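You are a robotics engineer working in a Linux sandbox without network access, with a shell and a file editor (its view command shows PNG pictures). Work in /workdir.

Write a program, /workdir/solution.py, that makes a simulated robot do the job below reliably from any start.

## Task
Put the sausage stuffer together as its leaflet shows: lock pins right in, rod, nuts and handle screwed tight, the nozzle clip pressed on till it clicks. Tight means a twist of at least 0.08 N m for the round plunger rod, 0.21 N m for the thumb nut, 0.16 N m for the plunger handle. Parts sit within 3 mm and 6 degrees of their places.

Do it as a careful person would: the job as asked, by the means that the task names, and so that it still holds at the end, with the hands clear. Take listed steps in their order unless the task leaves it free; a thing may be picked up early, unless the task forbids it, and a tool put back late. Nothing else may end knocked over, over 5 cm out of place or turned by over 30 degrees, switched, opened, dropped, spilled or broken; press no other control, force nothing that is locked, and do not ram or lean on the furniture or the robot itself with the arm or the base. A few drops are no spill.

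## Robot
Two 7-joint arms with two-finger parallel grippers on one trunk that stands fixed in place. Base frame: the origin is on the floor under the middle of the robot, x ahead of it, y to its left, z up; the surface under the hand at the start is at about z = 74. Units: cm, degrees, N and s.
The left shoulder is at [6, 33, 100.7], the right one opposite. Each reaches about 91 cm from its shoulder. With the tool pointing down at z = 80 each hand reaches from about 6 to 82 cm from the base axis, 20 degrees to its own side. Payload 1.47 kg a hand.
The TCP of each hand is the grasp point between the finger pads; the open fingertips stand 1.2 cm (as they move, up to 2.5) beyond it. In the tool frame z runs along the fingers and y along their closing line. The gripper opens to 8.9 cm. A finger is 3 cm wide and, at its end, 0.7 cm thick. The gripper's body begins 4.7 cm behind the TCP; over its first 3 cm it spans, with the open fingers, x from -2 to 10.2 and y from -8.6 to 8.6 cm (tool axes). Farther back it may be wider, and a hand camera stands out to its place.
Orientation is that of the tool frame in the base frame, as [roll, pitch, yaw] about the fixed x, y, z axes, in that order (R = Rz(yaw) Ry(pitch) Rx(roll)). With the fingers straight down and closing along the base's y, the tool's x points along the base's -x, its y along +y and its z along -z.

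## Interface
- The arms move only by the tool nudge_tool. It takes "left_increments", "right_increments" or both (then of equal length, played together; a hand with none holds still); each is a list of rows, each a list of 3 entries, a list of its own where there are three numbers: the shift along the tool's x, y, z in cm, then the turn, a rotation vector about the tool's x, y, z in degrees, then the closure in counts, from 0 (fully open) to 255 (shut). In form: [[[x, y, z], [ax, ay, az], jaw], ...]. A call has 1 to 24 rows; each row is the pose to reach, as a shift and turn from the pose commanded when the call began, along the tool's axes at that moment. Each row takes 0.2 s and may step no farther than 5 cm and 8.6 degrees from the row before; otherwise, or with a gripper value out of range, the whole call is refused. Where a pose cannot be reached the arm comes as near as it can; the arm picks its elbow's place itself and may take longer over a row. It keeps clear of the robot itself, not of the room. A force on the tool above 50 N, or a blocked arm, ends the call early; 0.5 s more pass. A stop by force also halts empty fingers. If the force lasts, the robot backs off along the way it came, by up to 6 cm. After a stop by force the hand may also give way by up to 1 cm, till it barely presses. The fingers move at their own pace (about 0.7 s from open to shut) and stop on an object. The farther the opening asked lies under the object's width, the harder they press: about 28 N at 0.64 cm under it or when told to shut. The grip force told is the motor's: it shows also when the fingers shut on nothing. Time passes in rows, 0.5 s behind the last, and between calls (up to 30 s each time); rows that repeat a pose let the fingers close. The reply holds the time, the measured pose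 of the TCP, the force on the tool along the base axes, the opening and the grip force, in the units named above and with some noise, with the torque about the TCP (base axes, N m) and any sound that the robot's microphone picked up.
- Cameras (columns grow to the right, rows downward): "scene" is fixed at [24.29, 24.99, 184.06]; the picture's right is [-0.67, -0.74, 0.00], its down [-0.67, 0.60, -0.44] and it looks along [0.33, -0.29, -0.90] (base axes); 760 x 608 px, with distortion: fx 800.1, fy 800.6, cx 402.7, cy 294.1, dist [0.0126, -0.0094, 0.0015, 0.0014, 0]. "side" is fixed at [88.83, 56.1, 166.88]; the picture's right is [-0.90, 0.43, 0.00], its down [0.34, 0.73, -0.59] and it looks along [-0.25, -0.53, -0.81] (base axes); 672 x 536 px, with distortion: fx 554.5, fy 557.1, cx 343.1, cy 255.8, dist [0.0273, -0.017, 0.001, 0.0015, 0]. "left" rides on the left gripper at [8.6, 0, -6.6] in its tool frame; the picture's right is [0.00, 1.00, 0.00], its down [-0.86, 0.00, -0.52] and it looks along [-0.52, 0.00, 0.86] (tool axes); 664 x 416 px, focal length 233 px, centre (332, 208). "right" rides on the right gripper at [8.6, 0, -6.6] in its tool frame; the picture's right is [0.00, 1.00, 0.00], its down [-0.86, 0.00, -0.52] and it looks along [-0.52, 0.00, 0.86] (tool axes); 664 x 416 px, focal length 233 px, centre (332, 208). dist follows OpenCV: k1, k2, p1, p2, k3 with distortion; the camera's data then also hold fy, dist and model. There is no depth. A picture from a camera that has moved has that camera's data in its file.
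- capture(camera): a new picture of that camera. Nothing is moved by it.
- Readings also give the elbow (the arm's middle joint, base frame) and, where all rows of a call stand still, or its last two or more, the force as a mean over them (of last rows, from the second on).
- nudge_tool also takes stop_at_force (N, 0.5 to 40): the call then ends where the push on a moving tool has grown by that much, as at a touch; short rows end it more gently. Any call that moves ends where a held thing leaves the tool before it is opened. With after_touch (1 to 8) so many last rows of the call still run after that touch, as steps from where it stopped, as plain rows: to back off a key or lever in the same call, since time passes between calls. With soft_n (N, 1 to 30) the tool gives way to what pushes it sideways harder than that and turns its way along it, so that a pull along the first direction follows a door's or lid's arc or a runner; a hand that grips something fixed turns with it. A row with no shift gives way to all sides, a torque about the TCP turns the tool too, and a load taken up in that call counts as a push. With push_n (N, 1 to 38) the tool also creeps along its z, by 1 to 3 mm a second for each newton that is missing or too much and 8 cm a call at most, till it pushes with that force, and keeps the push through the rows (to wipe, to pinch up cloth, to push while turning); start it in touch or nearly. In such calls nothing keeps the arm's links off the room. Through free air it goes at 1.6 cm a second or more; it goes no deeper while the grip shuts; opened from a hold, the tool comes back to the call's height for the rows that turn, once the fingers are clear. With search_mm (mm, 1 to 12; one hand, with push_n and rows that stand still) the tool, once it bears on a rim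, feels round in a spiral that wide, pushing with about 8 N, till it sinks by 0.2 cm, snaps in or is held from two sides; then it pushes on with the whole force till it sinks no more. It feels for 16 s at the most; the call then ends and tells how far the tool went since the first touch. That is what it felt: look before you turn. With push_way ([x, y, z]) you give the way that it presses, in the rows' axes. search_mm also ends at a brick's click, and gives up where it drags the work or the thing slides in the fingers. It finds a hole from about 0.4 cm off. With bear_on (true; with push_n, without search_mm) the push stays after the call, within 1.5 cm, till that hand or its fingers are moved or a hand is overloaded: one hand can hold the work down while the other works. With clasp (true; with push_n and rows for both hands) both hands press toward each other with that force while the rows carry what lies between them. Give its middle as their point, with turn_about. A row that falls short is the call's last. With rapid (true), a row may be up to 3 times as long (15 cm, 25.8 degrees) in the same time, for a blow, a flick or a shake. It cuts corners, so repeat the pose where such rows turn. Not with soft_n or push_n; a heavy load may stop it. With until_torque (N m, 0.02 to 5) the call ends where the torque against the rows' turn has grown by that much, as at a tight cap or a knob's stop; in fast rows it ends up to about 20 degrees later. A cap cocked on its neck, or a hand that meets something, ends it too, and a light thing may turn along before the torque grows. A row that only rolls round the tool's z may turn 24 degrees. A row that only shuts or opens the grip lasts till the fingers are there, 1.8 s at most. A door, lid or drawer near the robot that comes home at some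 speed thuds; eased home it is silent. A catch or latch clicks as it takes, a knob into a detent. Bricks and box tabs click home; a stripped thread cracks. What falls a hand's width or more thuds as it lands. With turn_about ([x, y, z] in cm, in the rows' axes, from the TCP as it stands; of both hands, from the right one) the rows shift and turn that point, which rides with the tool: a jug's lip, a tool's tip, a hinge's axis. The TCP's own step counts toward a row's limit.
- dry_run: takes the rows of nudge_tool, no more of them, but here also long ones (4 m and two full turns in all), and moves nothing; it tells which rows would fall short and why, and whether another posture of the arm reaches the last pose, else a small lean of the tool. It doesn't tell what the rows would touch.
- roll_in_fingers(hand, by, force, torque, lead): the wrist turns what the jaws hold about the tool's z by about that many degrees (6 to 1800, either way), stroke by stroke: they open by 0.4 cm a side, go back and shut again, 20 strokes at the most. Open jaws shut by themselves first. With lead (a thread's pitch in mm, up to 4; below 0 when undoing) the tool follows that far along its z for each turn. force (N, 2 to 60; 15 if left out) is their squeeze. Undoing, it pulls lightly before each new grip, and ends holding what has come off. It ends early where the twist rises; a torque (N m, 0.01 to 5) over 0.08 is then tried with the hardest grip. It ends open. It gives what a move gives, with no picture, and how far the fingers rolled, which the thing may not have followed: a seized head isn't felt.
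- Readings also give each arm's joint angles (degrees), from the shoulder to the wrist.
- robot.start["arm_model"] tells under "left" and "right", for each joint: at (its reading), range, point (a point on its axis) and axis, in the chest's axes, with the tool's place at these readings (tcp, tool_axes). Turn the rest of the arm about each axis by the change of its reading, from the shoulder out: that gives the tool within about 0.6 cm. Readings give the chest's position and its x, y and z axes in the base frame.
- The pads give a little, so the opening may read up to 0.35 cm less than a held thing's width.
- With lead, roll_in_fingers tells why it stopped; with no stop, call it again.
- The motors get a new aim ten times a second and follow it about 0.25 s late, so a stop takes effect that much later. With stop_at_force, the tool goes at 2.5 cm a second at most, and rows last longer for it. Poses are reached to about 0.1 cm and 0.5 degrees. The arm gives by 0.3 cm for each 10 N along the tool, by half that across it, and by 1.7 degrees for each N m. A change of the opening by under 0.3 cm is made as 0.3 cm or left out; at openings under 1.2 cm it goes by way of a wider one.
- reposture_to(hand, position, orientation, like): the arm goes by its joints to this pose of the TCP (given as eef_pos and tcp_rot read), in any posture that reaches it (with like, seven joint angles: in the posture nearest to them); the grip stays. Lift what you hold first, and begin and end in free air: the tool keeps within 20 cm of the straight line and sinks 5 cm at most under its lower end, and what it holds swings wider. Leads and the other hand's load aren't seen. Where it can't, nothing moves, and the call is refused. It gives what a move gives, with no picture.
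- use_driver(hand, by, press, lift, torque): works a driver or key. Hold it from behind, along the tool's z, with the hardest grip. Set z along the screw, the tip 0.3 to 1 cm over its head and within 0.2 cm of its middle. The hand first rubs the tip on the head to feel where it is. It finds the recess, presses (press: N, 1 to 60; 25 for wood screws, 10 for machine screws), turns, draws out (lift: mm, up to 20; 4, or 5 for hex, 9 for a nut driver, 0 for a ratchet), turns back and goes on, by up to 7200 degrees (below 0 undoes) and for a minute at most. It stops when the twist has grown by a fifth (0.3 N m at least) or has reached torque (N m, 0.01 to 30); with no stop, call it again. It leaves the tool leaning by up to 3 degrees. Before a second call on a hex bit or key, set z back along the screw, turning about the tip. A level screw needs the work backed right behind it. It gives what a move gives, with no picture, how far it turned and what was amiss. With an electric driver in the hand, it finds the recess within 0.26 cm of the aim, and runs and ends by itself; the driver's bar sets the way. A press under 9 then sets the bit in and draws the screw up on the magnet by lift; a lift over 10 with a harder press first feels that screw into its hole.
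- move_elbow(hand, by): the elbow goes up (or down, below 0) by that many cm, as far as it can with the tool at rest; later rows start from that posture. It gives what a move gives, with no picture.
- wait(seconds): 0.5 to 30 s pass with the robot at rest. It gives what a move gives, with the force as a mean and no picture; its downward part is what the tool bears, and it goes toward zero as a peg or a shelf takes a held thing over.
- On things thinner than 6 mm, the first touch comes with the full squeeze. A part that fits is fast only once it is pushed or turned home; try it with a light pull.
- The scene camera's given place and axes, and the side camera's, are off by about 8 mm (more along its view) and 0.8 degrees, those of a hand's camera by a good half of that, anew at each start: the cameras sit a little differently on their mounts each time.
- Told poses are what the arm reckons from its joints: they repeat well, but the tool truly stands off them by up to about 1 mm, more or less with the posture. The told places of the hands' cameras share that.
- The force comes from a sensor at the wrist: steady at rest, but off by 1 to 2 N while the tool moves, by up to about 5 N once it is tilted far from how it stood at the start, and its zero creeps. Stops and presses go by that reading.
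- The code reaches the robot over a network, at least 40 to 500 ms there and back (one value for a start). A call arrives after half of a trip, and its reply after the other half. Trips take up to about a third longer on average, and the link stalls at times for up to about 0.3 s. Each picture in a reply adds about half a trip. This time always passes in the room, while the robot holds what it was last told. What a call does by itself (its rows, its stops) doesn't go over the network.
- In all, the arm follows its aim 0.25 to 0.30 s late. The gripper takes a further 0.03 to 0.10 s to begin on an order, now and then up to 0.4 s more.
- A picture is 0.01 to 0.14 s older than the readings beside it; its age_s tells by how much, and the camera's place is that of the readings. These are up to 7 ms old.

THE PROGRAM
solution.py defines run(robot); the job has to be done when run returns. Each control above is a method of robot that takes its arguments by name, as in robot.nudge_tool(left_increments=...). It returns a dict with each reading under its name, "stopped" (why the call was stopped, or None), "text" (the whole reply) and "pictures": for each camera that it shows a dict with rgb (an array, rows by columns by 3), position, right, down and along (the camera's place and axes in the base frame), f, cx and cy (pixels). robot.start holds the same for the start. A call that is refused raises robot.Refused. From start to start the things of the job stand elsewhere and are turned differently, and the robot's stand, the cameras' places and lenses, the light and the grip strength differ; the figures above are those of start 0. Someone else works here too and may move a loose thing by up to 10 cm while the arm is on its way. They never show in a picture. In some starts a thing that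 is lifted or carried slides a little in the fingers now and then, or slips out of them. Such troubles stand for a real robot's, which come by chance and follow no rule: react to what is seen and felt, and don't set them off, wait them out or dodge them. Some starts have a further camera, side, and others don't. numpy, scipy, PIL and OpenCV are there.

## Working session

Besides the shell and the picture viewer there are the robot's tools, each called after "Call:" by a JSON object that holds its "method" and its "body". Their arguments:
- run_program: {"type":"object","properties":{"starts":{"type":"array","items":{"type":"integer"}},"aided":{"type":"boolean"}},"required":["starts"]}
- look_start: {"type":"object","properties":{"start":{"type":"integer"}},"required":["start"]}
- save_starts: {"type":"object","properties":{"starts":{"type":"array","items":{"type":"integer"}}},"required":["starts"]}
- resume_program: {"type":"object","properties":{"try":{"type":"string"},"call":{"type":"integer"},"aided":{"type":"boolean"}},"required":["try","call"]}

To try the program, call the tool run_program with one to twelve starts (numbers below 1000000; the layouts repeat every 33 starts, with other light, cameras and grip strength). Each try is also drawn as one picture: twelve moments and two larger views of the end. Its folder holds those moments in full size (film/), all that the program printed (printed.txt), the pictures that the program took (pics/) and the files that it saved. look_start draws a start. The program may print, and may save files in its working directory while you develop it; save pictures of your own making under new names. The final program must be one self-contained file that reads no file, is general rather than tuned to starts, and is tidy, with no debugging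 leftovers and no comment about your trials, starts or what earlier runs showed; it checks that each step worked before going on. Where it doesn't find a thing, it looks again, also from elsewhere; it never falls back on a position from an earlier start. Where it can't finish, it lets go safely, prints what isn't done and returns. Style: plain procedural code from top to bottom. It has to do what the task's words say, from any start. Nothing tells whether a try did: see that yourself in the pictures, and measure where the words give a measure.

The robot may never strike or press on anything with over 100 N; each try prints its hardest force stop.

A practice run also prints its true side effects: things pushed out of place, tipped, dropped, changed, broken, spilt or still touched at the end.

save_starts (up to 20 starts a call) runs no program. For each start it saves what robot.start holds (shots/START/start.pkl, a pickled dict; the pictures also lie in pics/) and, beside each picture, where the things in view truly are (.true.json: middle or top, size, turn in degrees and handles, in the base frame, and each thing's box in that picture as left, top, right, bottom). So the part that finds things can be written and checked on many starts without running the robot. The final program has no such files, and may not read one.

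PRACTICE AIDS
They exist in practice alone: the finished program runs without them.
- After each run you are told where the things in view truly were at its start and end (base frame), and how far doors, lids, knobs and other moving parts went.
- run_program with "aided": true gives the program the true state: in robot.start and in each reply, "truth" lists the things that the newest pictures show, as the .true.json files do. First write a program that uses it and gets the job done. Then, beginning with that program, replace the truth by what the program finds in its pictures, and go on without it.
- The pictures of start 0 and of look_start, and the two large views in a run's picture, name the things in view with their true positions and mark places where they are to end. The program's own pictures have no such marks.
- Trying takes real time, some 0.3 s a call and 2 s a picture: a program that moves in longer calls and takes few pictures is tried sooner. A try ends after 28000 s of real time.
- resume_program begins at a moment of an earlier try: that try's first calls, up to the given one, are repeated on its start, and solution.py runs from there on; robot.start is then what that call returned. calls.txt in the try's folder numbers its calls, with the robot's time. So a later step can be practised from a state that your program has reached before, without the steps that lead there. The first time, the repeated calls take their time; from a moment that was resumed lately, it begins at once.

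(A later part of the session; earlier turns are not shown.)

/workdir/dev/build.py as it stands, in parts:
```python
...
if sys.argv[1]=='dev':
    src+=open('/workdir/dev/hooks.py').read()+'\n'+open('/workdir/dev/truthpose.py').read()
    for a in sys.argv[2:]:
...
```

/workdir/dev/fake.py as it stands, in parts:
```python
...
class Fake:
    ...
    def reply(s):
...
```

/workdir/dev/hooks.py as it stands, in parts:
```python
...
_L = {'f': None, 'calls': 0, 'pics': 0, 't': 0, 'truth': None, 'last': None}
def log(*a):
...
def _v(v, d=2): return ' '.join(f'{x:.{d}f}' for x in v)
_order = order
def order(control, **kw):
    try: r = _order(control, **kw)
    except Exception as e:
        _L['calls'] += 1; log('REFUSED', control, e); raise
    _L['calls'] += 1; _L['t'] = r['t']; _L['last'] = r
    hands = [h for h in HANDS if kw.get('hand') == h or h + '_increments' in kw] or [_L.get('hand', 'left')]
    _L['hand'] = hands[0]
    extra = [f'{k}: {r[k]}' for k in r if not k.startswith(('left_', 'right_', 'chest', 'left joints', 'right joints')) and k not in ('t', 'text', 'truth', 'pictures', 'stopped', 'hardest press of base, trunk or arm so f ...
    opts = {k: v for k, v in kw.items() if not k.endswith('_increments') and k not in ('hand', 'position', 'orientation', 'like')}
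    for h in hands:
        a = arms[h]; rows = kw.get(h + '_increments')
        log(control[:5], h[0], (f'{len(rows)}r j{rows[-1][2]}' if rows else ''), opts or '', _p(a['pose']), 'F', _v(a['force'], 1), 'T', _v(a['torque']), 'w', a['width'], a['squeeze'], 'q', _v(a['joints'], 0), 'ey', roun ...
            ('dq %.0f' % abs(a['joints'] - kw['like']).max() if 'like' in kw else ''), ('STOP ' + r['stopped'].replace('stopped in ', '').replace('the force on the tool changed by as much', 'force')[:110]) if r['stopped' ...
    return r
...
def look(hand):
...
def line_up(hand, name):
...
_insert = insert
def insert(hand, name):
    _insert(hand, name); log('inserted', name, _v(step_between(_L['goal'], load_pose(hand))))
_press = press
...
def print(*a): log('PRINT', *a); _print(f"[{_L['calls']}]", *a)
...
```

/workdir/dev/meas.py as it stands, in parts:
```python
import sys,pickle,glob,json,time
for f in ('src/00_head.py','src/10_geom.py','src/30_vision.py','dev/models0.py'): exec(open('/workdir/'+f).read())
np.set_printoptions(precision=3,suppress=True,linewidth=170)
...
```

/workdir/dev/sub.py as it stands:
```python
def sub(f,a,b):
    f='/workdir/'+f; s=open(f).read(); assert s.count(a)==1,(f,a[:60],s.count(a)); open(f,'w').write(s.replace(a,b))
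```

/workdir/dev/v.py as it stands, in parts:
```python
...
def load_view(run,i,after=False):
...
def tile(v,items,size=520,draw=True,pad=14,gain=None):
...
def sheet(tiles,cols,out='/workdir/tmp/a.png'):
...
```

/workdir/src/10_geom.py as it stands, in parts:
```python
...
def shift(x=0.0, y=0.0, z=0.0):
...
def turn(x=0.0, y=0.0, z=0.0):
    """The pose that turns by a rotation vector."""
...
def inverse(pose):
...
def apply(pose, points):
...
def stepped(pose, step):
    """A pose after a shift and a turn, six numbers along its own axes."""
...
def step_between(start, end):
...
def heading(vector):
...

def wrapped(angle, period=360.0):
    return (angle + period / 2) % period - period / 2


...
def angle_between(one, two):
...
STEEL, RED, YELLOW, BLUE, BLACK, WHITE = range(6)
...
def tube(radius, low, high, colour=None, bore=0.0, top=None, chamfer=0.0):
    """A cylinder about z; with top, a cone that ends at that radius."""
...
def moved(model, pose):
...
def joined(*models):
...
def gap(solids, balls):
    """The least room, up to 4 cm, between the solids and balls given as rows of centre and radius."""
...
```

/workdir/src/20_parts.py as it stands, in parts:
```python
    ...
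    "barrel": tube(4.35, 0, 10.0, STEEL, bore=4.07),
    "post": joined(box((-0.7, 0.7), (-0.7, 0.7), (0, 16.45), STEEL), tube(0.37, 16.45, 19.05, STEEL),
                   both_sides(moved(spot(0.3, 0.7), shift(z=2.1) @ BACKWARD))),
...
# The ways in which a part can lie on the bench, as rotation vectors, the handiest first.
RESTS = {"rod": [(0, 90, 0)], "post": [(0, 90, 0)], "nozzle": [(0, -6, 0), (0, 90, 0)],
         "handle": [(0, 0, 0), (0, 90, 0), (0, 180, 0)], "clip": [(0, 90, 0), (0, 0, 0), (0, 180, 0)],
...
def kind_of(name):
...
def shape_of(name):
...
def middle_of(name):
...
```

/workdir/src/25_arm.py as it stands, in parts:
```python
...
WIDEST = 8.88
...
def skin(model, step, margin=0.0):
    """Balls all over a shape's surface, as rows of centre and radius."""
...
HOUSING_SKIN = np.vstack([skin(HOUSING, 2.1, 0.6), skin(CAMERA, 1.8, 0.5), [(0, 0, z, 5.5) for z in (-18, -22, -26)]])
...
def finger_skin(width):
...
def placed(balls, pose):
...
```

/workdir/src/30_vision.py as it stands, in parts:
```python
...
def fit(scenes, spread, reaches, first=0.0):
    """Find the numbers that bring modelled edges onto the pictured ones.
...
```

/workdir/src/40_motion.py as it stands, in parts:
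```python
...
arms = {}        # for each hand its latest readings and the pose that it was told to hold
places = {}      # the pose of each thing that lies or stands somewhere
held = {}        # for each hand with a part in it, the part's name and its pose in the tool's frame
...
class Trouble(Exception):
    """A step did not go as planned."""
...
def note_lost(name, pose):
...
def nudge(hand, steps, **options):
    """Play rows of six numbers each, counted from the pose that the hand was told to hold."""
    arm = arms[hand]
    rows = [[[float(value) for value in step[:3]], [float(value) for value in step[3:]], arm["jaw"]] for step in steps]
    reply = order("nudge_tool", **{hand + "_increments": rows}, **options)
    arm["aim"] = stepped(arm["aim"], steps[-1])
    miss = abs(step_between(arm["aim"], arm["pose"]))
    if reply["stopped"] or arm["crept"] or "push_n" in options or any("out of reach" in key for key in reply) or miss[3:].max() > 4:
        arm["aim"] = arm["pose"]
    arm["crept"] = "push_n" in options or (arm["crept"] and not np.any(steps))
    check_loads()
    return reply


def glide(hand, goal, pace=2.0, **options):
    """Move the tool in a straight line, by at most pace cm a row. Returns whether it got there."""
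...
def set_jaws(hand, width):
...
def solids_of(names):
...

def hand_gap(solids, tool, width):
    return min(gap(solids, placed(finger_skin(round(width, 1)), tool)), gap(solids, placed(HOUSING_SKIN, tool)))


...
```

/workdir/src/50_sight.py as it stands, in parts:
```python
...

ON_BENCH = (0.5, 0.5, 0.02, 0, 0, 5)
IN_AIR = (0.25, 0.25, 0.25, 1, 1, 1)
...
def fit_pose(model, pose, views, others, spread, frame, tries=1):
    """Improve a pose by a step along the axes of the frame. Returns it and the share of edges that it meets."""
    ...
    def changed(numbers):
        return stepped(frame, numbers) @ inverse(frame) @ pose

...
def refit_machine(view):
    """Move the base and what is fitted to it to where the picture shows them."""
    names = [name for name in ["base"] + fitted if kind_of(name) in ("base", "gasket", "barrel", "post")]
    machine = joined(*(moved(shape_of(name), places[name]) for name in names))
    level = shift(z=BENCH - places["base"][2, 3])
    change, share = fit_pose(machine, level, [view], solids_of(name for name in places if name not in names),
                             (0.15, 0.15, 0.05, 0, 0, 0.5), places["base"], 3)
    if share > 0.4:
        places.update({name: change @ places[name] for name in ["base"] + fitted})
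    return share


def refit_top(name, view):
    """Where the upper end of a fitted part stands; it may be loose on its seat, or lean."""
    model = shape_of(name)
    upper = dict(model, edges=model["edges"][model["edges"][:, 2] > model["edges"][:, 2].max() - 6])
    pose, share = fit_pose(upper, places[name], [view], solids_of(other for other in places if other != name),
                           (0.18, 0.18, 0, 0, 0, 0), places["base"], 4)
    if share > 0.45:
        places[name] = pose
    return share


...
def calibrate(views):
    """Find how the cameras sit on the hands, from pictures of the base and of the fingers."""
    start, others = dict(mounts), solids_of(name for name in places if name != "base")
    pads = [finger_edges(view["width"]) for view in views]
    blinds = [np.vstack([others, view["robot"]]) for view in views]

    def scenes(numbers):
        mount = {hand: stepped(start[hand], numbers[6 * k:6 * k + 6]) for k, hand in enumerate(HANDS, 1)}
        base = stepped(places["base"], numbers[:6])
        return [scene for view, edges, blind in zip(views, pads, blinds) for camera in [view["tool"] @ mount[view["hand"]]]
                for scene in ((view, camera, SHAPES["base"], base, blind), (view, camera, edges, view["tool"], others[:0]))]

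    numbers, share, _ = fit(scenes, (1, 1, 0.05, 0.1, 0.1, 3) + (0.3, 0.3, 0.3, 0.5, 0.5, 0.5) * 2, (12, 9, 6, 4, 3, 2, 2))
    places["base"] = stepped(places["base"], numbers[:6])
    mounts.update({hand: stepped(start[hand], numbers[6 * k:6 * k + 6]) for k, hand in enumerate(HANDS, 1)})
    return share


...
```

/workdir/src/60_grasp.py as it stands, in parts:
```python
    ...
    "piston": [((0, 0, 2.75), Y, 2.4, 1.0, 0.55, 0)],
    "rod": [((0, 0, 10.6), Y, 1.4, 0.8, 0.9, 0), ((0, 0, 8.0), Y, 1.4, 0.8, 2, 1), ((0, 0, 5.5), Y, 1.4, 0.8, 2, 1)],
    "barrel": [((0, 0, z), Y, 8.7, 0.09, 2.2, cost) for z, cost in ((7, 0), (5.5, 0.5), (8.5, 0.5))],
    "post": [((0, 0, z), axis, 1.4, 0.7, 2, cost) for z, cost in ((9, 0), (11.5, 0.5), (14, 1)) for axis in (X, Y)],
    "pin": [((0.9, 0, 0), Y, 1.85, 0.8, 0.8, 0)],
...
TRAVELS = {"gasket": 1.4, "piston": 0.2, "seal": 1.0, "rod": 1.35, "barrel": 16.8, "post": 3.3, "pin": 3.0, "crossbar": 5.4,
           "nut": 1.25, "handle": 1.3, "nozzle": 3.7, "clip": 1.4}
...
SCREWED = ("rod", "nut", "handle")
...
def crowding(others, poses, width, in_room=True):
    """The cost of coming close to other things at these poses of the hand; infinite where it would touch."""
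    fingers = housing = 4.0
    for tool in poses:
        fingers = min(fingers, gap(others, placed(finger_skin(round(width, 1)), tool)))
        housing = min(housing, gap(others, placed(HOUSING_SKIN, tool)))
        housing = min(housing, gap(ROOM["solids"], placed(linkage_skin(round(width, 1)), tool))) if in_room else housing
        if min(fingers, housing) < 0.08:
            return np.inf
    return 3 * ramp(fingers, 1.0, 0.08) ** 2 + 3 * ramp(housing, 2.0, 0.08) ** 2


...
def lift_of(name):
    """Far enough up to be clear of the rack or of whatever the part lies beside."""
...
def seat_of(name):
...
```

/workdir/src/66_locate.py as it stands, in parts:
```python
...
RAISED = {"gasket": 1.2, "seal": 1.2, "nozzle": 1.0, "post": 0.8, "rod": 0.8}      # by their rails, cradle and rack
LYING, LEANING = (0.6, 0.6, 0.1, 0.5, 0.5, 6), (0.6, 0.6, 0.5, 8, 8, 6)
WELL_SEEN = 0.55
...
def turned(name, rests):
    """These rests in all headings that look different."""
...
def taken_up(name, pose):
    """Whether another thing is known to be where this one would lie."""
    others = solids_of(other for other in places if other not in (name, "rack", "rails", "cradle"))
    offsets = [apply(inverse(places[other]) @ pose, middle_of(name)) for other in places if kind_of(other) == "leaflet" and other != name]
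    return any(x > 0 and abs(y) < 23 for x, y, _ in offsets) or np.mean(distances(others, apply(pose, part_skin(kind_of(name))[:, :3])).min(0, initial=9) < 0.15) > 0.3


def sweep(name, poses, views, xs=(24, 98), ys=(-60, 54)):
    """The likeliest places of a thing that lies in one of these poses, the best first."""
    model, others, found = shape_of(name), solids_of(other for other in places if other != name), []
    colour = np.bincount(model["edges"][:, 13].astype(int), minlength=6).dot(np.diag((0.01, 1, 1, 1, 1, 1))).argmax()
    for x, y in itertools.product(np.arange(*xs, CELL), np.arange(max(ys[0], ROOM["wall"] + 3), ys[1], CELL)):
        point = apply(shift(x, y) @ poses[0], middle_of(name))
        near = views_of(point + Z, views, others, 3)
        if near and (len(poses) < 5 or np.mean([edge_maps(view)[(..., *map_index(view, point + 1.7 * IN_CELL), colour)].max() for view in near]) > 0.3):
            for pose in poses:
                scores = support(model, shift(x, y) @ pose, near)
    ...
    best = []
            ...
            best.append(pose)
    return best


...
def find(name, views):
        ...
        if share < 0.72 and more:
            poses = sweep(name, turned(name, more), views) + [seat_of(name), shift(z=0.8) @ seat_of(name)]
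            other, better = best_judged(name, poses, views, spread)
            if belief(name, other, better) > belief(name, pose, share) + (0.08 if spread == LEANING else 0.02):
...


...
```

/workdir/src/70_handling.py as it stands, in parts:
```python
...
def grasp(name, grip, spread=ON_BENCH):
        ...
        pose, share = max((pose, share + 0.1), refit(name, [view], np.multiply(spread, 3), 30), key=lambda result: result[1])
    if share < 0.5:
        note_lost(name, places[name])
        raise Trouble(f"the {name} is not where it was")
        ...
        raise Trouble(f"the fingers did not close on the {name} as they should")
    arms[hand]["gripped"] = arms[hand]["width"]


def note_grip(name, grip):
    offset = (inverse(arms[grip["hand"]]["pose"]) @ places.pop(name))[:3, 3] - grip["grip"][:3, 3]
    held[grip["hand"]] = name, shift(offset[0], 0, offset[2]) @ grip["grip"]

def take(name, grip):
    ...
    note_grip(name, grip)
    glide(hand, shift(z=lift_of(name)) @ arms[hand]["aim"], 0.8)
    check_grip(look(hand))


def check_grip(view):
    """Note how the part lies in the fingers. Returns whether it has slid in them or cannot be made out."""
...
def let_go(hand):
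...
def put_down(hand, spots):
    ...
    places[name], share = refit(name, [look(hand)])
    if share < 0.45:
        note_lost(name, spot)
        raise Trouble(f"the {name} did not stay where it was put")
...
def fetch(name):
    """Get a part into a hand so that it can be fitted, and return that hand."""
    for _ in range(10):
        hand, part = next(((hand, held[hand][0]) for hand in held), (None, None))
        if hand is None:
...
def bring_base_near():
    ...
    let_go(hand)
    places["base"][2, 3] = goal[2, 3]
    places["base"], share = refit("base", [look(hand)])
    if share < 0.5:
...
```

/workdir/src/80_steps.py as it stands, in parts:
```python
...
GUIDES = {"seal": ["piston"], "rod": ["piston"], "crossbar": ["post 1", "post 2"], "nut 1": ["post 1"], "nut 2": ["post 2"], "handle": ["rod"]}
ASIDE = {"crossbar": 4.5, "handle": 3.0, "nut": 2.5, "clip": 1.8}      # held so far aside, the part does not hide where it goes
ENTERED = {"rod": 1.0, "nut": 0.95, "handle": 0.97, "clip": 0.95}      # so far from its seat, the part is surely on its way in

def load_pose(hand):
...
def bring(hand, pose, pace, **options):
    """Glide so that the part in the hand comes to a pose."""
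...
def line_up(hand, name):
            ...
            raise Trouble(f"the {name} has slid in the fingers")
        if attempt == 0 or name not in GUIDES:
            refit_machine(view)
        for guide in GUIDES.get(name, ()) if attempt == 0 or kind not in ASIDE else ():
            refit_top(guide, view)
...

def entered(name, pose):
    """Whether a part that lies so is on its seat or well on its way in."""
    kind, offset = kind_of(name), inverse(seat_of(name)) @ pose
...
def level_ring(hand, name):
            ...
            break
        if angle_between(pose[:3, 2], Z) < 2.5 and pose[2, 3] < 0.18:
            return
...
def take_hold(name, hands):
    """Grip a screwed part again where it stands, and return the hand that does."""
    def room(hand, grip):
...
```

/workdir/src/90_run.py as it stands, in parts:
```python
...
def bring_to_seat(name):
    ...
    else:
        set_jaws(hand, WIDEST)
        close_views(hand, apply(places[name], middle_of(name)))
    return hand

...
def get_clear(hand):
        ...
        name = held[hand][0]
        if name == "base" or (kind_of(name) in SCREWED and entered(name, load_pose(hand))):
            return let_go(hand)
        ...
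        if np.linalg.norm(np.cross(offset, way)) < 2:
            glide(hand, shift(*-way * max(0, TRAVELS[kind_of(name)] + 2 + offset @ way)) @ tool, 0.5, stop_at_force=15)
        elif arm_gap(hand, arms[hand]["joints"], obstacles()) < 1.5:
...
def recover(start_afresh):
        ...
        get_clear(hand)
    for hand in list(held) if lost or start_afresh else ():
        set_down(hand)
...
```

View /workdir/tmp/a.png

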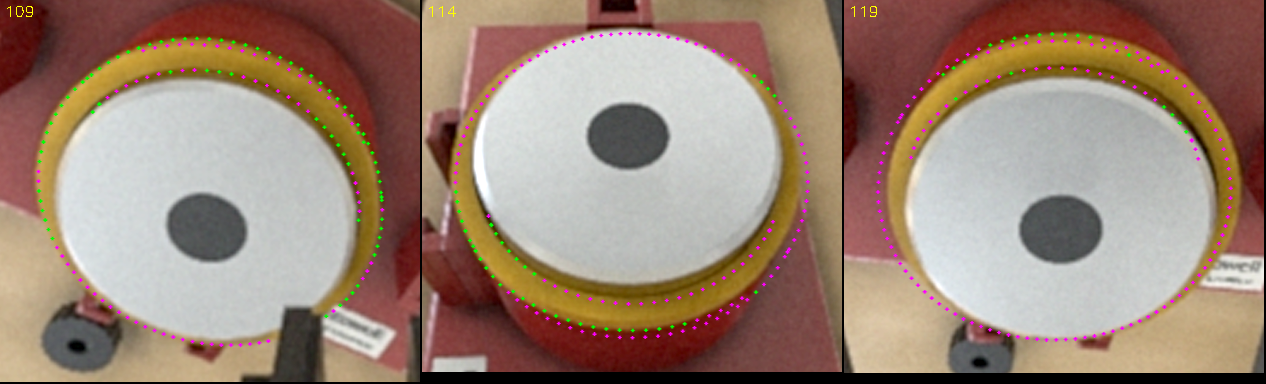

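```bash
cd /workdir; python3 - <<'E'
exec(open('dev/sub.py').read())
f='src/10_geom.py'
sub(f,'''def wrapped(''','''def levelled(pose, height):
    return shift(*pose[:2, 3], height) @ turn(z=heading(pose[:3, 0]))


def wrapped(''')
f='src/20_parts.py'
sub(f,'tube(0.37, 16.45, 19.05, STEEL),','tube(0.37, 16.45, 19.05, STEEL, chamfer=0.1),')
f='src/50_sight.py'
sub(f,'stepped(frame, numbers) @ inverse(frame) @ pose','stepped(frame, numbers) @ np.linalg.inv(frame) @ pose')
sub(f,'ON_BENCH = (0.5, 0.5, 0.02, 0, 0, 5)','ON_BENCH = (0.5, 0.5, 0.03, 0, 0, 5)')
sub(f,'''    """Move the base and what is fitted to it to where the picture shows them."""''','''    """Move the base and what is fitted to it to where the picture shows them. Returns how well it does."""''')
sub(f,'''    model = shape_of(name)
    upper = dict(model, edges=model["edges"][model["edges"][:, 2] > model["edges"][:, 2].max() - 6])
    pose, share = fit_pose(upper, places[name], [view], solids_of(other for other in places if other != name),
                           (0.18, 0.18, 0, 0, 0, 0), places["base"], 4)
    if share > 0.45:
        places[name] = pose
    return share
''','''    names = [name] + ["crossbar"] * (kind_of(name) == "post" and "crossbar" in fitted)
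    model = joined(*(moved(shape_of(part), seat_of(part)) for part in names))
    top = apply(seat_of(name), 2 * middle_of(name))
    model["edges"] = model["edges"][np.linalg.norm(model["edges"][:, :3] - top, axis=1) < 6.2 - 1.7 * (len(names) - 1)]
    change, share = fit_pose(model, shift(*(places[name] - seat_of(name))[:2, 3]), [view], solids_of(other for other in places if other not in names),
                             (0.2, 0.2, 0, 0, 0, 0), places["base"], 6)
    if share > 0.45:
        places[name] = change @ seat_of(name)
    return share
''')
sub(f,'''    numbers, share, _ = fit(scenes, (1, 1, 0.05, 0.1, 0.1, 3) + (0.3''','''    numbers, share, _ = fit(scenes, (1, 1, 0.05, 1e-4, 1e-4, 3) + (0.3''')
f='src/66_locate.py'
sub(f,'(0.6, 0.6, 0.1, 0.5, 0.5, 6), (0.6','(0.6, 0.6, 0.05, 0, 0, 6), (0.6')
sub(f,'if other not in (name, "rack", "rails", "cradle"))','if other != name)')
sub(f,'.min(0, initial=9) < 0.15) > 0.3','.min(0, initial=9) < 0.15) > 0.35')
f='src/40_motion.py'
sub(f,'''def hand_gap(solids, tool, width):
    return min(gap(solids, placed(finger_skin(round(width, 1)), tool)), gap(solids, placed(HOUSING_SKIN, tool)))
''','''def housing_gap(solids, tool):
    """Thin things are taken as stouter than they are, so that none slips between the balls of the skin."""
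    stout = solids.copy()
    stout[:, [12, 13, 15]] = np.maximum(solids[:, [12, 13, 15]], 0.9)
    return gap(stout, placed(HOUSING_SKIN, tool))


def hand_gap(solids, tool, width):
    return min(gap(solids, placed(finger_skin(round(width, 1)), tool)), housing_gap(solids, tool))
''')
f='src/60_grasp.py'
sub(f,'housing = min(housing, gap(others, placed(HOUSING_SKIN, tool)))','housing = min(housing, housing_gap(others, tool))')
sub(f,'''((0, 0, 5.5), Y, 1.4, 0.8, 2, 1)],''','''((0, 0, 5.5), Y, 1.4, 0.8, 2, 1), ((0, 0, 2.0), Y, 1.4, 0.8, 2, 2)],''')
sub(f,'((9, 0), (11.5, 0.5), (14, 1))','((9, 0), (11.5, 0.5), (14, 1), (15.3, 1))')
f='src/70_handling.py'
sub(f,'''    if share < 0.5:
        note_lost(name, places[name])''','''    if share < 0.45:
        note_lost(name, places[name])''')
sub(f,'''    places["base"][2, 3] = goal[2, 3]
''','''    places["base"] = levelled(places["base"], goal[2, 3])
''')
E
cat > tmp/c3.py <<'E'
import sys; sys.argv=['x']; __name__='x'
exec(open('/workdir/dev/v.py').read())
T=[]
for r,i,n in (('24',418,'post 1'),('24',428,'post 1'),('24',475,'post 1'),('4',457,'post 1'),('8',465,'post 1'),('8',535,'post 2')):
    v=load_view('/workdir/runs/037_start'+r,i)
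    places['base']=levelled(places['base'],74); places.update({p:seat_of(p) for p in fitted})
    s0=refit_machine(v); s=refit_top(n,v); print(r,i,round(s0,2),round(s,2),places[n][:2,3],(places[n]-seat_of(n))[:2,3])
    places['crossbar']=places[n]@inverse(seat_of(n))@seat_of('crossbar')
    m=joined(moved(shape_of(n),places[n]),moved(shape_of('crossbar'),places['crossbar'])); top=apply(places[n],(0,0,19))
    m['edges']=m['edges'][np.linalg.norm(m['edges'][:,:3]-top,axis=1)<4.5]
    T.append(tile(v,[(m,np.eye(4),v['robot'])],400,pad=4))
sheet(T,3)
E
python3 tmp/c3.py
```

```text
24 418 0.8 0.82 [62.15 10.81] [-0.1   0.12]
24 428 0.86 0.9 [62.25 10.64] [ 0.02 -0.04]
24 475 0.72 0.77 [62.24 10.75] [-0.09 -0.01]
4 457 0.87 0.91 [60.78  4.74] [ 0.11 -0.02]
8 465 0.79 0.86 [60.97  7.16] [0.14 0.04]
8 535 0.71 0.66 [60.82 -9.21] [0.03 0.15]
```

View /workdir/tmp/a.png

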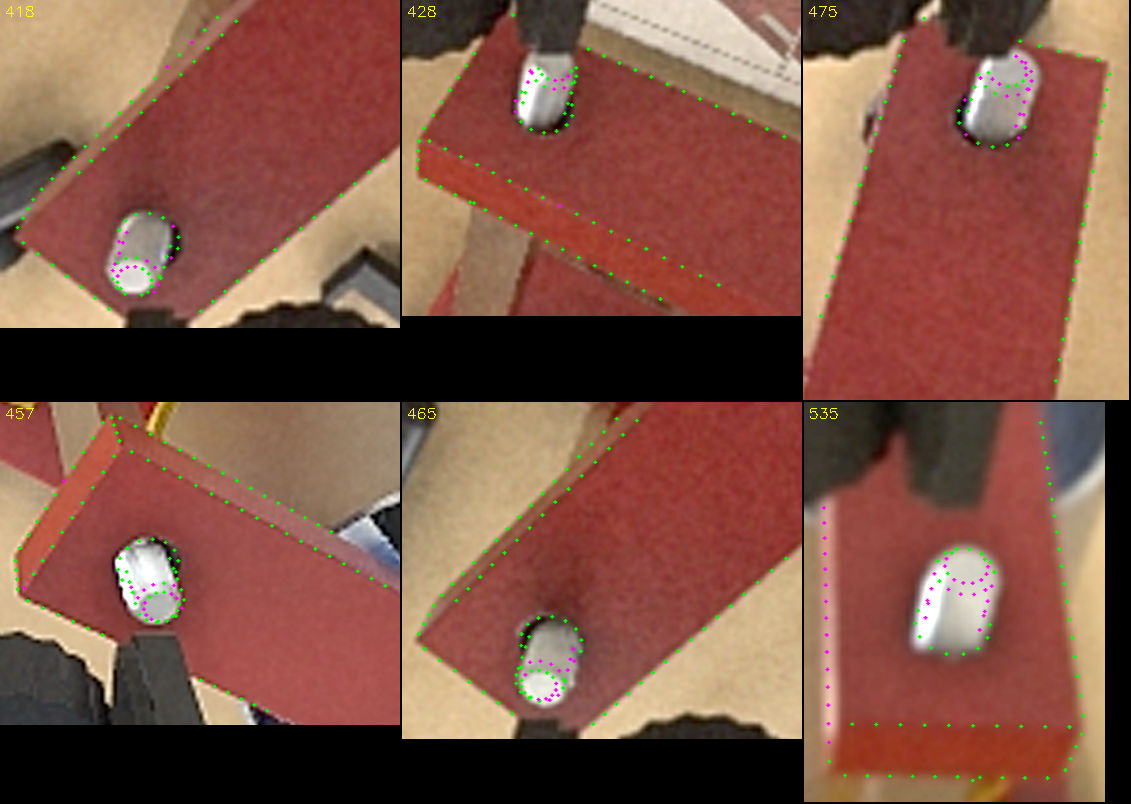

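```bash
cd /workdir; python3 - <<'E'
exec(open('dev/sub.py').read())
sub('src/20_parts.py','tube(0.37, 16.45, 19.05, STEEL, chamfer=0.1),','tube(0.4, 16.45, 19.05, STEEL, chamfer=0.1),')
f='src/40_motion.py'
sub(f,'''    arm["crept"] = "push_n" in options or''','''    arm["stopped"] = bool(reply["stopped"])
    arm["crept"] = "push_n" in options or''')
f='src/70_handling.py'
sub(f,'''    arms[hand]["gripped"] = arms[hand]["width"]
''','''    arms[hand].update(gripped=arms[hand]["width"], threaded=False)
''')
sub(f,'''    glide(hand, shift(z=lift_of(name)) @ arms[hand]["aim"], 0.8)
    check_grip(look(hand))
''','''    if not draw_out(hand, lift_of(name) * Z):
        raise Trouble(f"the {name} does not come away")
    check_grip(look(hand))


def draw_out(hand, offset):
    """Move the part in the hand by an offset, or leave it where it is if something holds it. Returns whether it came."""
    start = arms[hand]["aim"]
    if glide(hand, shift(*offset) @ start, 0.5, stop_at_force=12) or not arms[hand]["stopped"]:
        return True
    glide(hand, start, 0.3, stop_at_force=20)
    let_go(hand)
    return False
''')
sub(f,'for _ in range(10):\n        hand, part','for _ in range(7):\n        hand, part')
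f='src/80_steps.py'
sub(f,'''        if attempt == 0 or name not in GUIDES:
            refit_machine(view)
''','''        if (attempt == 0 or name not in GUIDES) and 0 < refit_machine(view) < 0.3:
            note_lost("base", places["base"])
            raise Trouble("the base is not where it was")
''')
sub(f,'''def entered(name, pose):
    """Whether a part that lies so is on its seat or well on its way in."""''','''def held_by_thread(hand, hanging):
    """Press the part in the hand on, then pull at it lightly. The force that it hung with before is given."""
    start = arms[hand]["aim"]
    nudge(hand, [np.array([0, 0, sink, 0, 0, 0]) for sink in (0.15, 0.15, 0, -0.3, -0.3, -0.3, -0.3, -0.3)])
    pull = hanging - arms[hand]["force"][2]
    glide(hand, start)
    return pull > 1.2


def start_thread(hand, name):
    """Set the part in the hand on its stud. Where it lands on the stud's end, try round about."""
    kind, (goal, _) = kind_of(name), line_up(hand, name)
    hanging = arms[hand]["force"][2]
    for offset in [(0, 0)] + [radius * turn(z=angle)[:2, 0] for radius, first in ((0.16, 0), (0.32, 30)) for angle in range(first, 360, 60)]:
        bring(hand, shift(*offset, TRAVELS[kind] + 0.3) @ goal, 0.4, stop_at_force=8)
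        bring(hand, shift(*offset, 0.2) @ goal, 0.15, stop_at_force=4)
        if load_pose(hand)[2, 3] - goal[2, 3] < TRAVELS[kind] - 0.15 and held_by_thread(hand, hanging):
            arms[hand]["threaded"] = True
            return
    raise Trouble(f"the {name} did not go on to its thread")


def entered(name, pose):
    """Whether a part that lies so is on its seat or well on its way in."""''')
sub(f,'''ENTERED = {"rod": 1.0, "nut": 0.95, "handle": 0.97, "clip": 0.95}''','''ENTERED = {"rod": 1.3, "nut": 1.2, "handle": 1.3, "clip": 0.95}''')
sub(f,'''        if angle_between(pose[:3, 2], Z) < 2.5 and pose[2, 3] < 0.18:''','''        if pose[2, 3] + width / 2 * np.hypot(*pose[:2, 2]) < 0.3:''')
sub(f,'''    note_grip(name, grip)
    return grip["hand"]
''','''    note_grip(name, grip)
    arms[grip["hand"]]["threaded"] = True
''')
sub(f,'''    """Grip a screwed part again where it stands, and return the hand that does."""''','''    """Grip a screwed part again where it stands."""''')
f='src/90_run.py'
sub(f,'''        insert(hand, name)
''','''        (start_thread if kind_of(name) in SCREWED else insert)(hand, name)
''')
sub(f,'''(kind_of(name) in SCREWED and entered(name, load_pose(hand))):''','''arms[hand]["threaded"]:''')
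sub(f,'''glide(hand, shift(*-way * max(0, TRAVELS[kind_of(name)] + 2 + offset @ way)) @ tool, 0.5, stop_at_force=15)''','''draw_out(hand, -way * max(0, TRAVELS[kind_of(name)] + 2 + offset @ way))''')
f='src/66_locate.py'
sub(f,'''            poses = sweep(name, turned(name, more), views) + [seat_of(name), shift(z=0.8) @ seat_of(name)]
''','''            seats = [seat_of(name) @ shift(z=up) @ turn(z=angle) for up in (0, 0.7) for angle in range(0, 180, 20 if kind == "handle" else 180)]
            poses = sweep(name, turned(name, more), views) + seats
''')
f='dev/hooks.py'
sub(f,'''def order(control, **kw):
''','''_T0 = _time.time()
class _Cap(BaseException): pass
def order(control, **kw):
    if _time.time() - _T0 > 5000: raise _Cap()
''')
open(f,'a').write('''_held_by_thread = held_by_thread
def held_by_thread(hand, hanging):
    r = _held_by_thread(hand, hanging); d = load_pose(hand)[2, 3] - _L['goal'][2, 3]; log('THREAD', held[hand][0], r, f'hanging {hanging:.1f} short {d:.2f}', _v(step_between(_L['goal'], load_pose(hand))))
    return r or d < 0.9
''')
E
grep -n "threaded\|take_hold" src/*; python3 dev/build.py dev; OMP_NUM_THREADS=1 timeout 500 python3 tmp/f2.py 4 8 2>&1 | tail -12
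```

```text
src/70_handling.py:29:    arms[hand].update(gripped=arms[hand]["width"], threaded=False)
src/80_steps.py:87:            arms[hand]["threaded"] = True
src/80_steps.py:274:def take_hold(name, hands):
src/80_steps.py:284:    arms[grip["hand"]]["threaded"] = True
src/90_run.py:33:        take_hold(name, [hand])
src/90_run.py:66:        if name == "base" or arms[hand]["threaded"]:
2391 lines
4 cpu182 pin1:l0 vpin pin2:l0 vpin vnut |60,-3| !rod did not go on to its thread.! !rod did not go on to its thread.! vrod !there is nowhere to put rod down.! !rod did not go on to its thread.! vrod !there is nowhere to put rod down.! !rod did not go on to its thread.! vrod !there is nowhere to put rod down.! !rod did not go on to its thread.! FAIL rod vrod
8 cpu182 pin1:l0 vpin pin2:r0 vpin |60,0| !rod did not go on to its thread.! !rod did not go on to its thread.! vrod !there is nowhere to put rod down.! !rod did not go on to its thread.! vrod !there is nowhere to put rod down.! !rod did not go on to its thread.! vrod !there is nowhere to put rod down.! !rod did not go on to its thread.! FAIL rod vrod
```

```bash
cd /workdir; python3 - <<'E'
exec(open('dev/sub.py').read())
sub('src/20_parts.py','"rod": [(0, 90, 0)], "post": [(0, 90, 0)],','"rod": [(0, 90, 0), (0, 0, 0)], "post": [(0, 90, 0), (0, 0, 0)],')
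sub('src/90_run.py','list(held) if lost or start_afresh else ()','list(held) if start_afresh else ()')
sub('src/65_survey.py','''    set_jaws(hand, WIDEST)
    views = []
''','''    if hand not in held:
        set_jaws(hand, WIDEST)
    views = []
''')
E
cat tmp/f2.py | head -60
```

```text
exec(open('/workdir/dev/fake.py').read())
def screw_tight(hand,name):
    solids=np.vstack([obstacles(),arm_solids(OTHER[hand])]); q=arms[hand]['joints']
    g=min(hand_gap(solids,arms[hand]['pose']@turn(z=a),arms[hand]['width']+1.3) for a in range(0,360,15))
    if g<0.3: note('sweep',name,round(g,2))
    if name=='handle': glide(hand,shift(z=2.4)@arms[hand]['aim']); glide(hand,shift(z=-2.4)@arms[hand]['aim'])
def press_clip(hand): return hand
def close_views(*a): return []
def wrap(fn,f):
    old=globals()[fn]
    def new(*a,**k): f(*a,**k); return old(*a,**k)
    globals()[fn]=new
OUT=[]
wrap('take',lambda n,g: OUT.append(f"{n.replace(' ','')[:6]}:{g['hand'][0]}{g['total']:.0f}"))
wrap('hand_over',lambda h,p: OUT.append(f">{p['total']:.0f}"))
wrap('put_down',lambda h,s: OUT.append("v"+held[h][0][:3]))
def find_lost(): pass
def dump(tag): pickle.dump({'places':places,'held':held,'mounts':mounts,'wood':{},'arms':arms,'fitted':fitted,'wall':ROOM['wall']},open(f'/workdir/tmp/{tag}.pkl','wb'))
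_print=print
def print(*a,**k):
    if 'flush' in k: return _print(*a,**k)
    if not any(o.startswith('!') for o in OUT): dump(f"fail{link['n']}")
    OUT.append('!'+a[0][9:].replace('the ','')[:34]+'!')
def job(n):
    OUT.clear(); places.update(load_start(n)); t=time.process_time(); link['n']=n
    link['now']='base'; keep_trying(bring_base_near); OUT.append('|%d,%d|'%tuple(places['base'][:2,3].round()))
    for name in STEPS:
        link['now']=name
        if not keep_trying(fit_part,name): OUT.append('FAIL '+name); break
    finish()
    return f"{n} cpu{time.process_time()-t:.0f} "+' '.join(o for o in OUT if not (o[:3] in('gas','pis','sea','rod','bar','pos','cro','nut','noz','han') and o[-1] in '012345' and o[-2] in 'lr'))+(' '+str(NOTES) if NOTES else '')
if __name__=='__main__':
    from multiprocessing import Pool
    with Pool(2) as p:
        for r in p.imap(job,[int(a) for a in sys.argv[1:]] or range(33)): print(r,flush=True)
```

```bash
cd /workdir; sed -i 's/^def press_clip(hand): return hand/def press_clip(hand): return hand\ndef held_by_thread(*a): return True/' tmp/f2.py; OMP_NUM_THREADS=1 timeout 560 python3 tmp/f2.py 4 8 2>&1 | tail -12; python3 dev/build.py dev
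```

```text
4 cpu92 pin1:l0 vpin pin2:l0 vpin vnut |60,-3| barrel:r6 pin1:l4 pin2:r3 vnut >1 clip:r3
8 cpu82 pin1:l0 vpin pin2:r0 vpin |60,0| barrel:r6 pin1:l3 pin2:r3 >1 clip:l3
2392 lines
```

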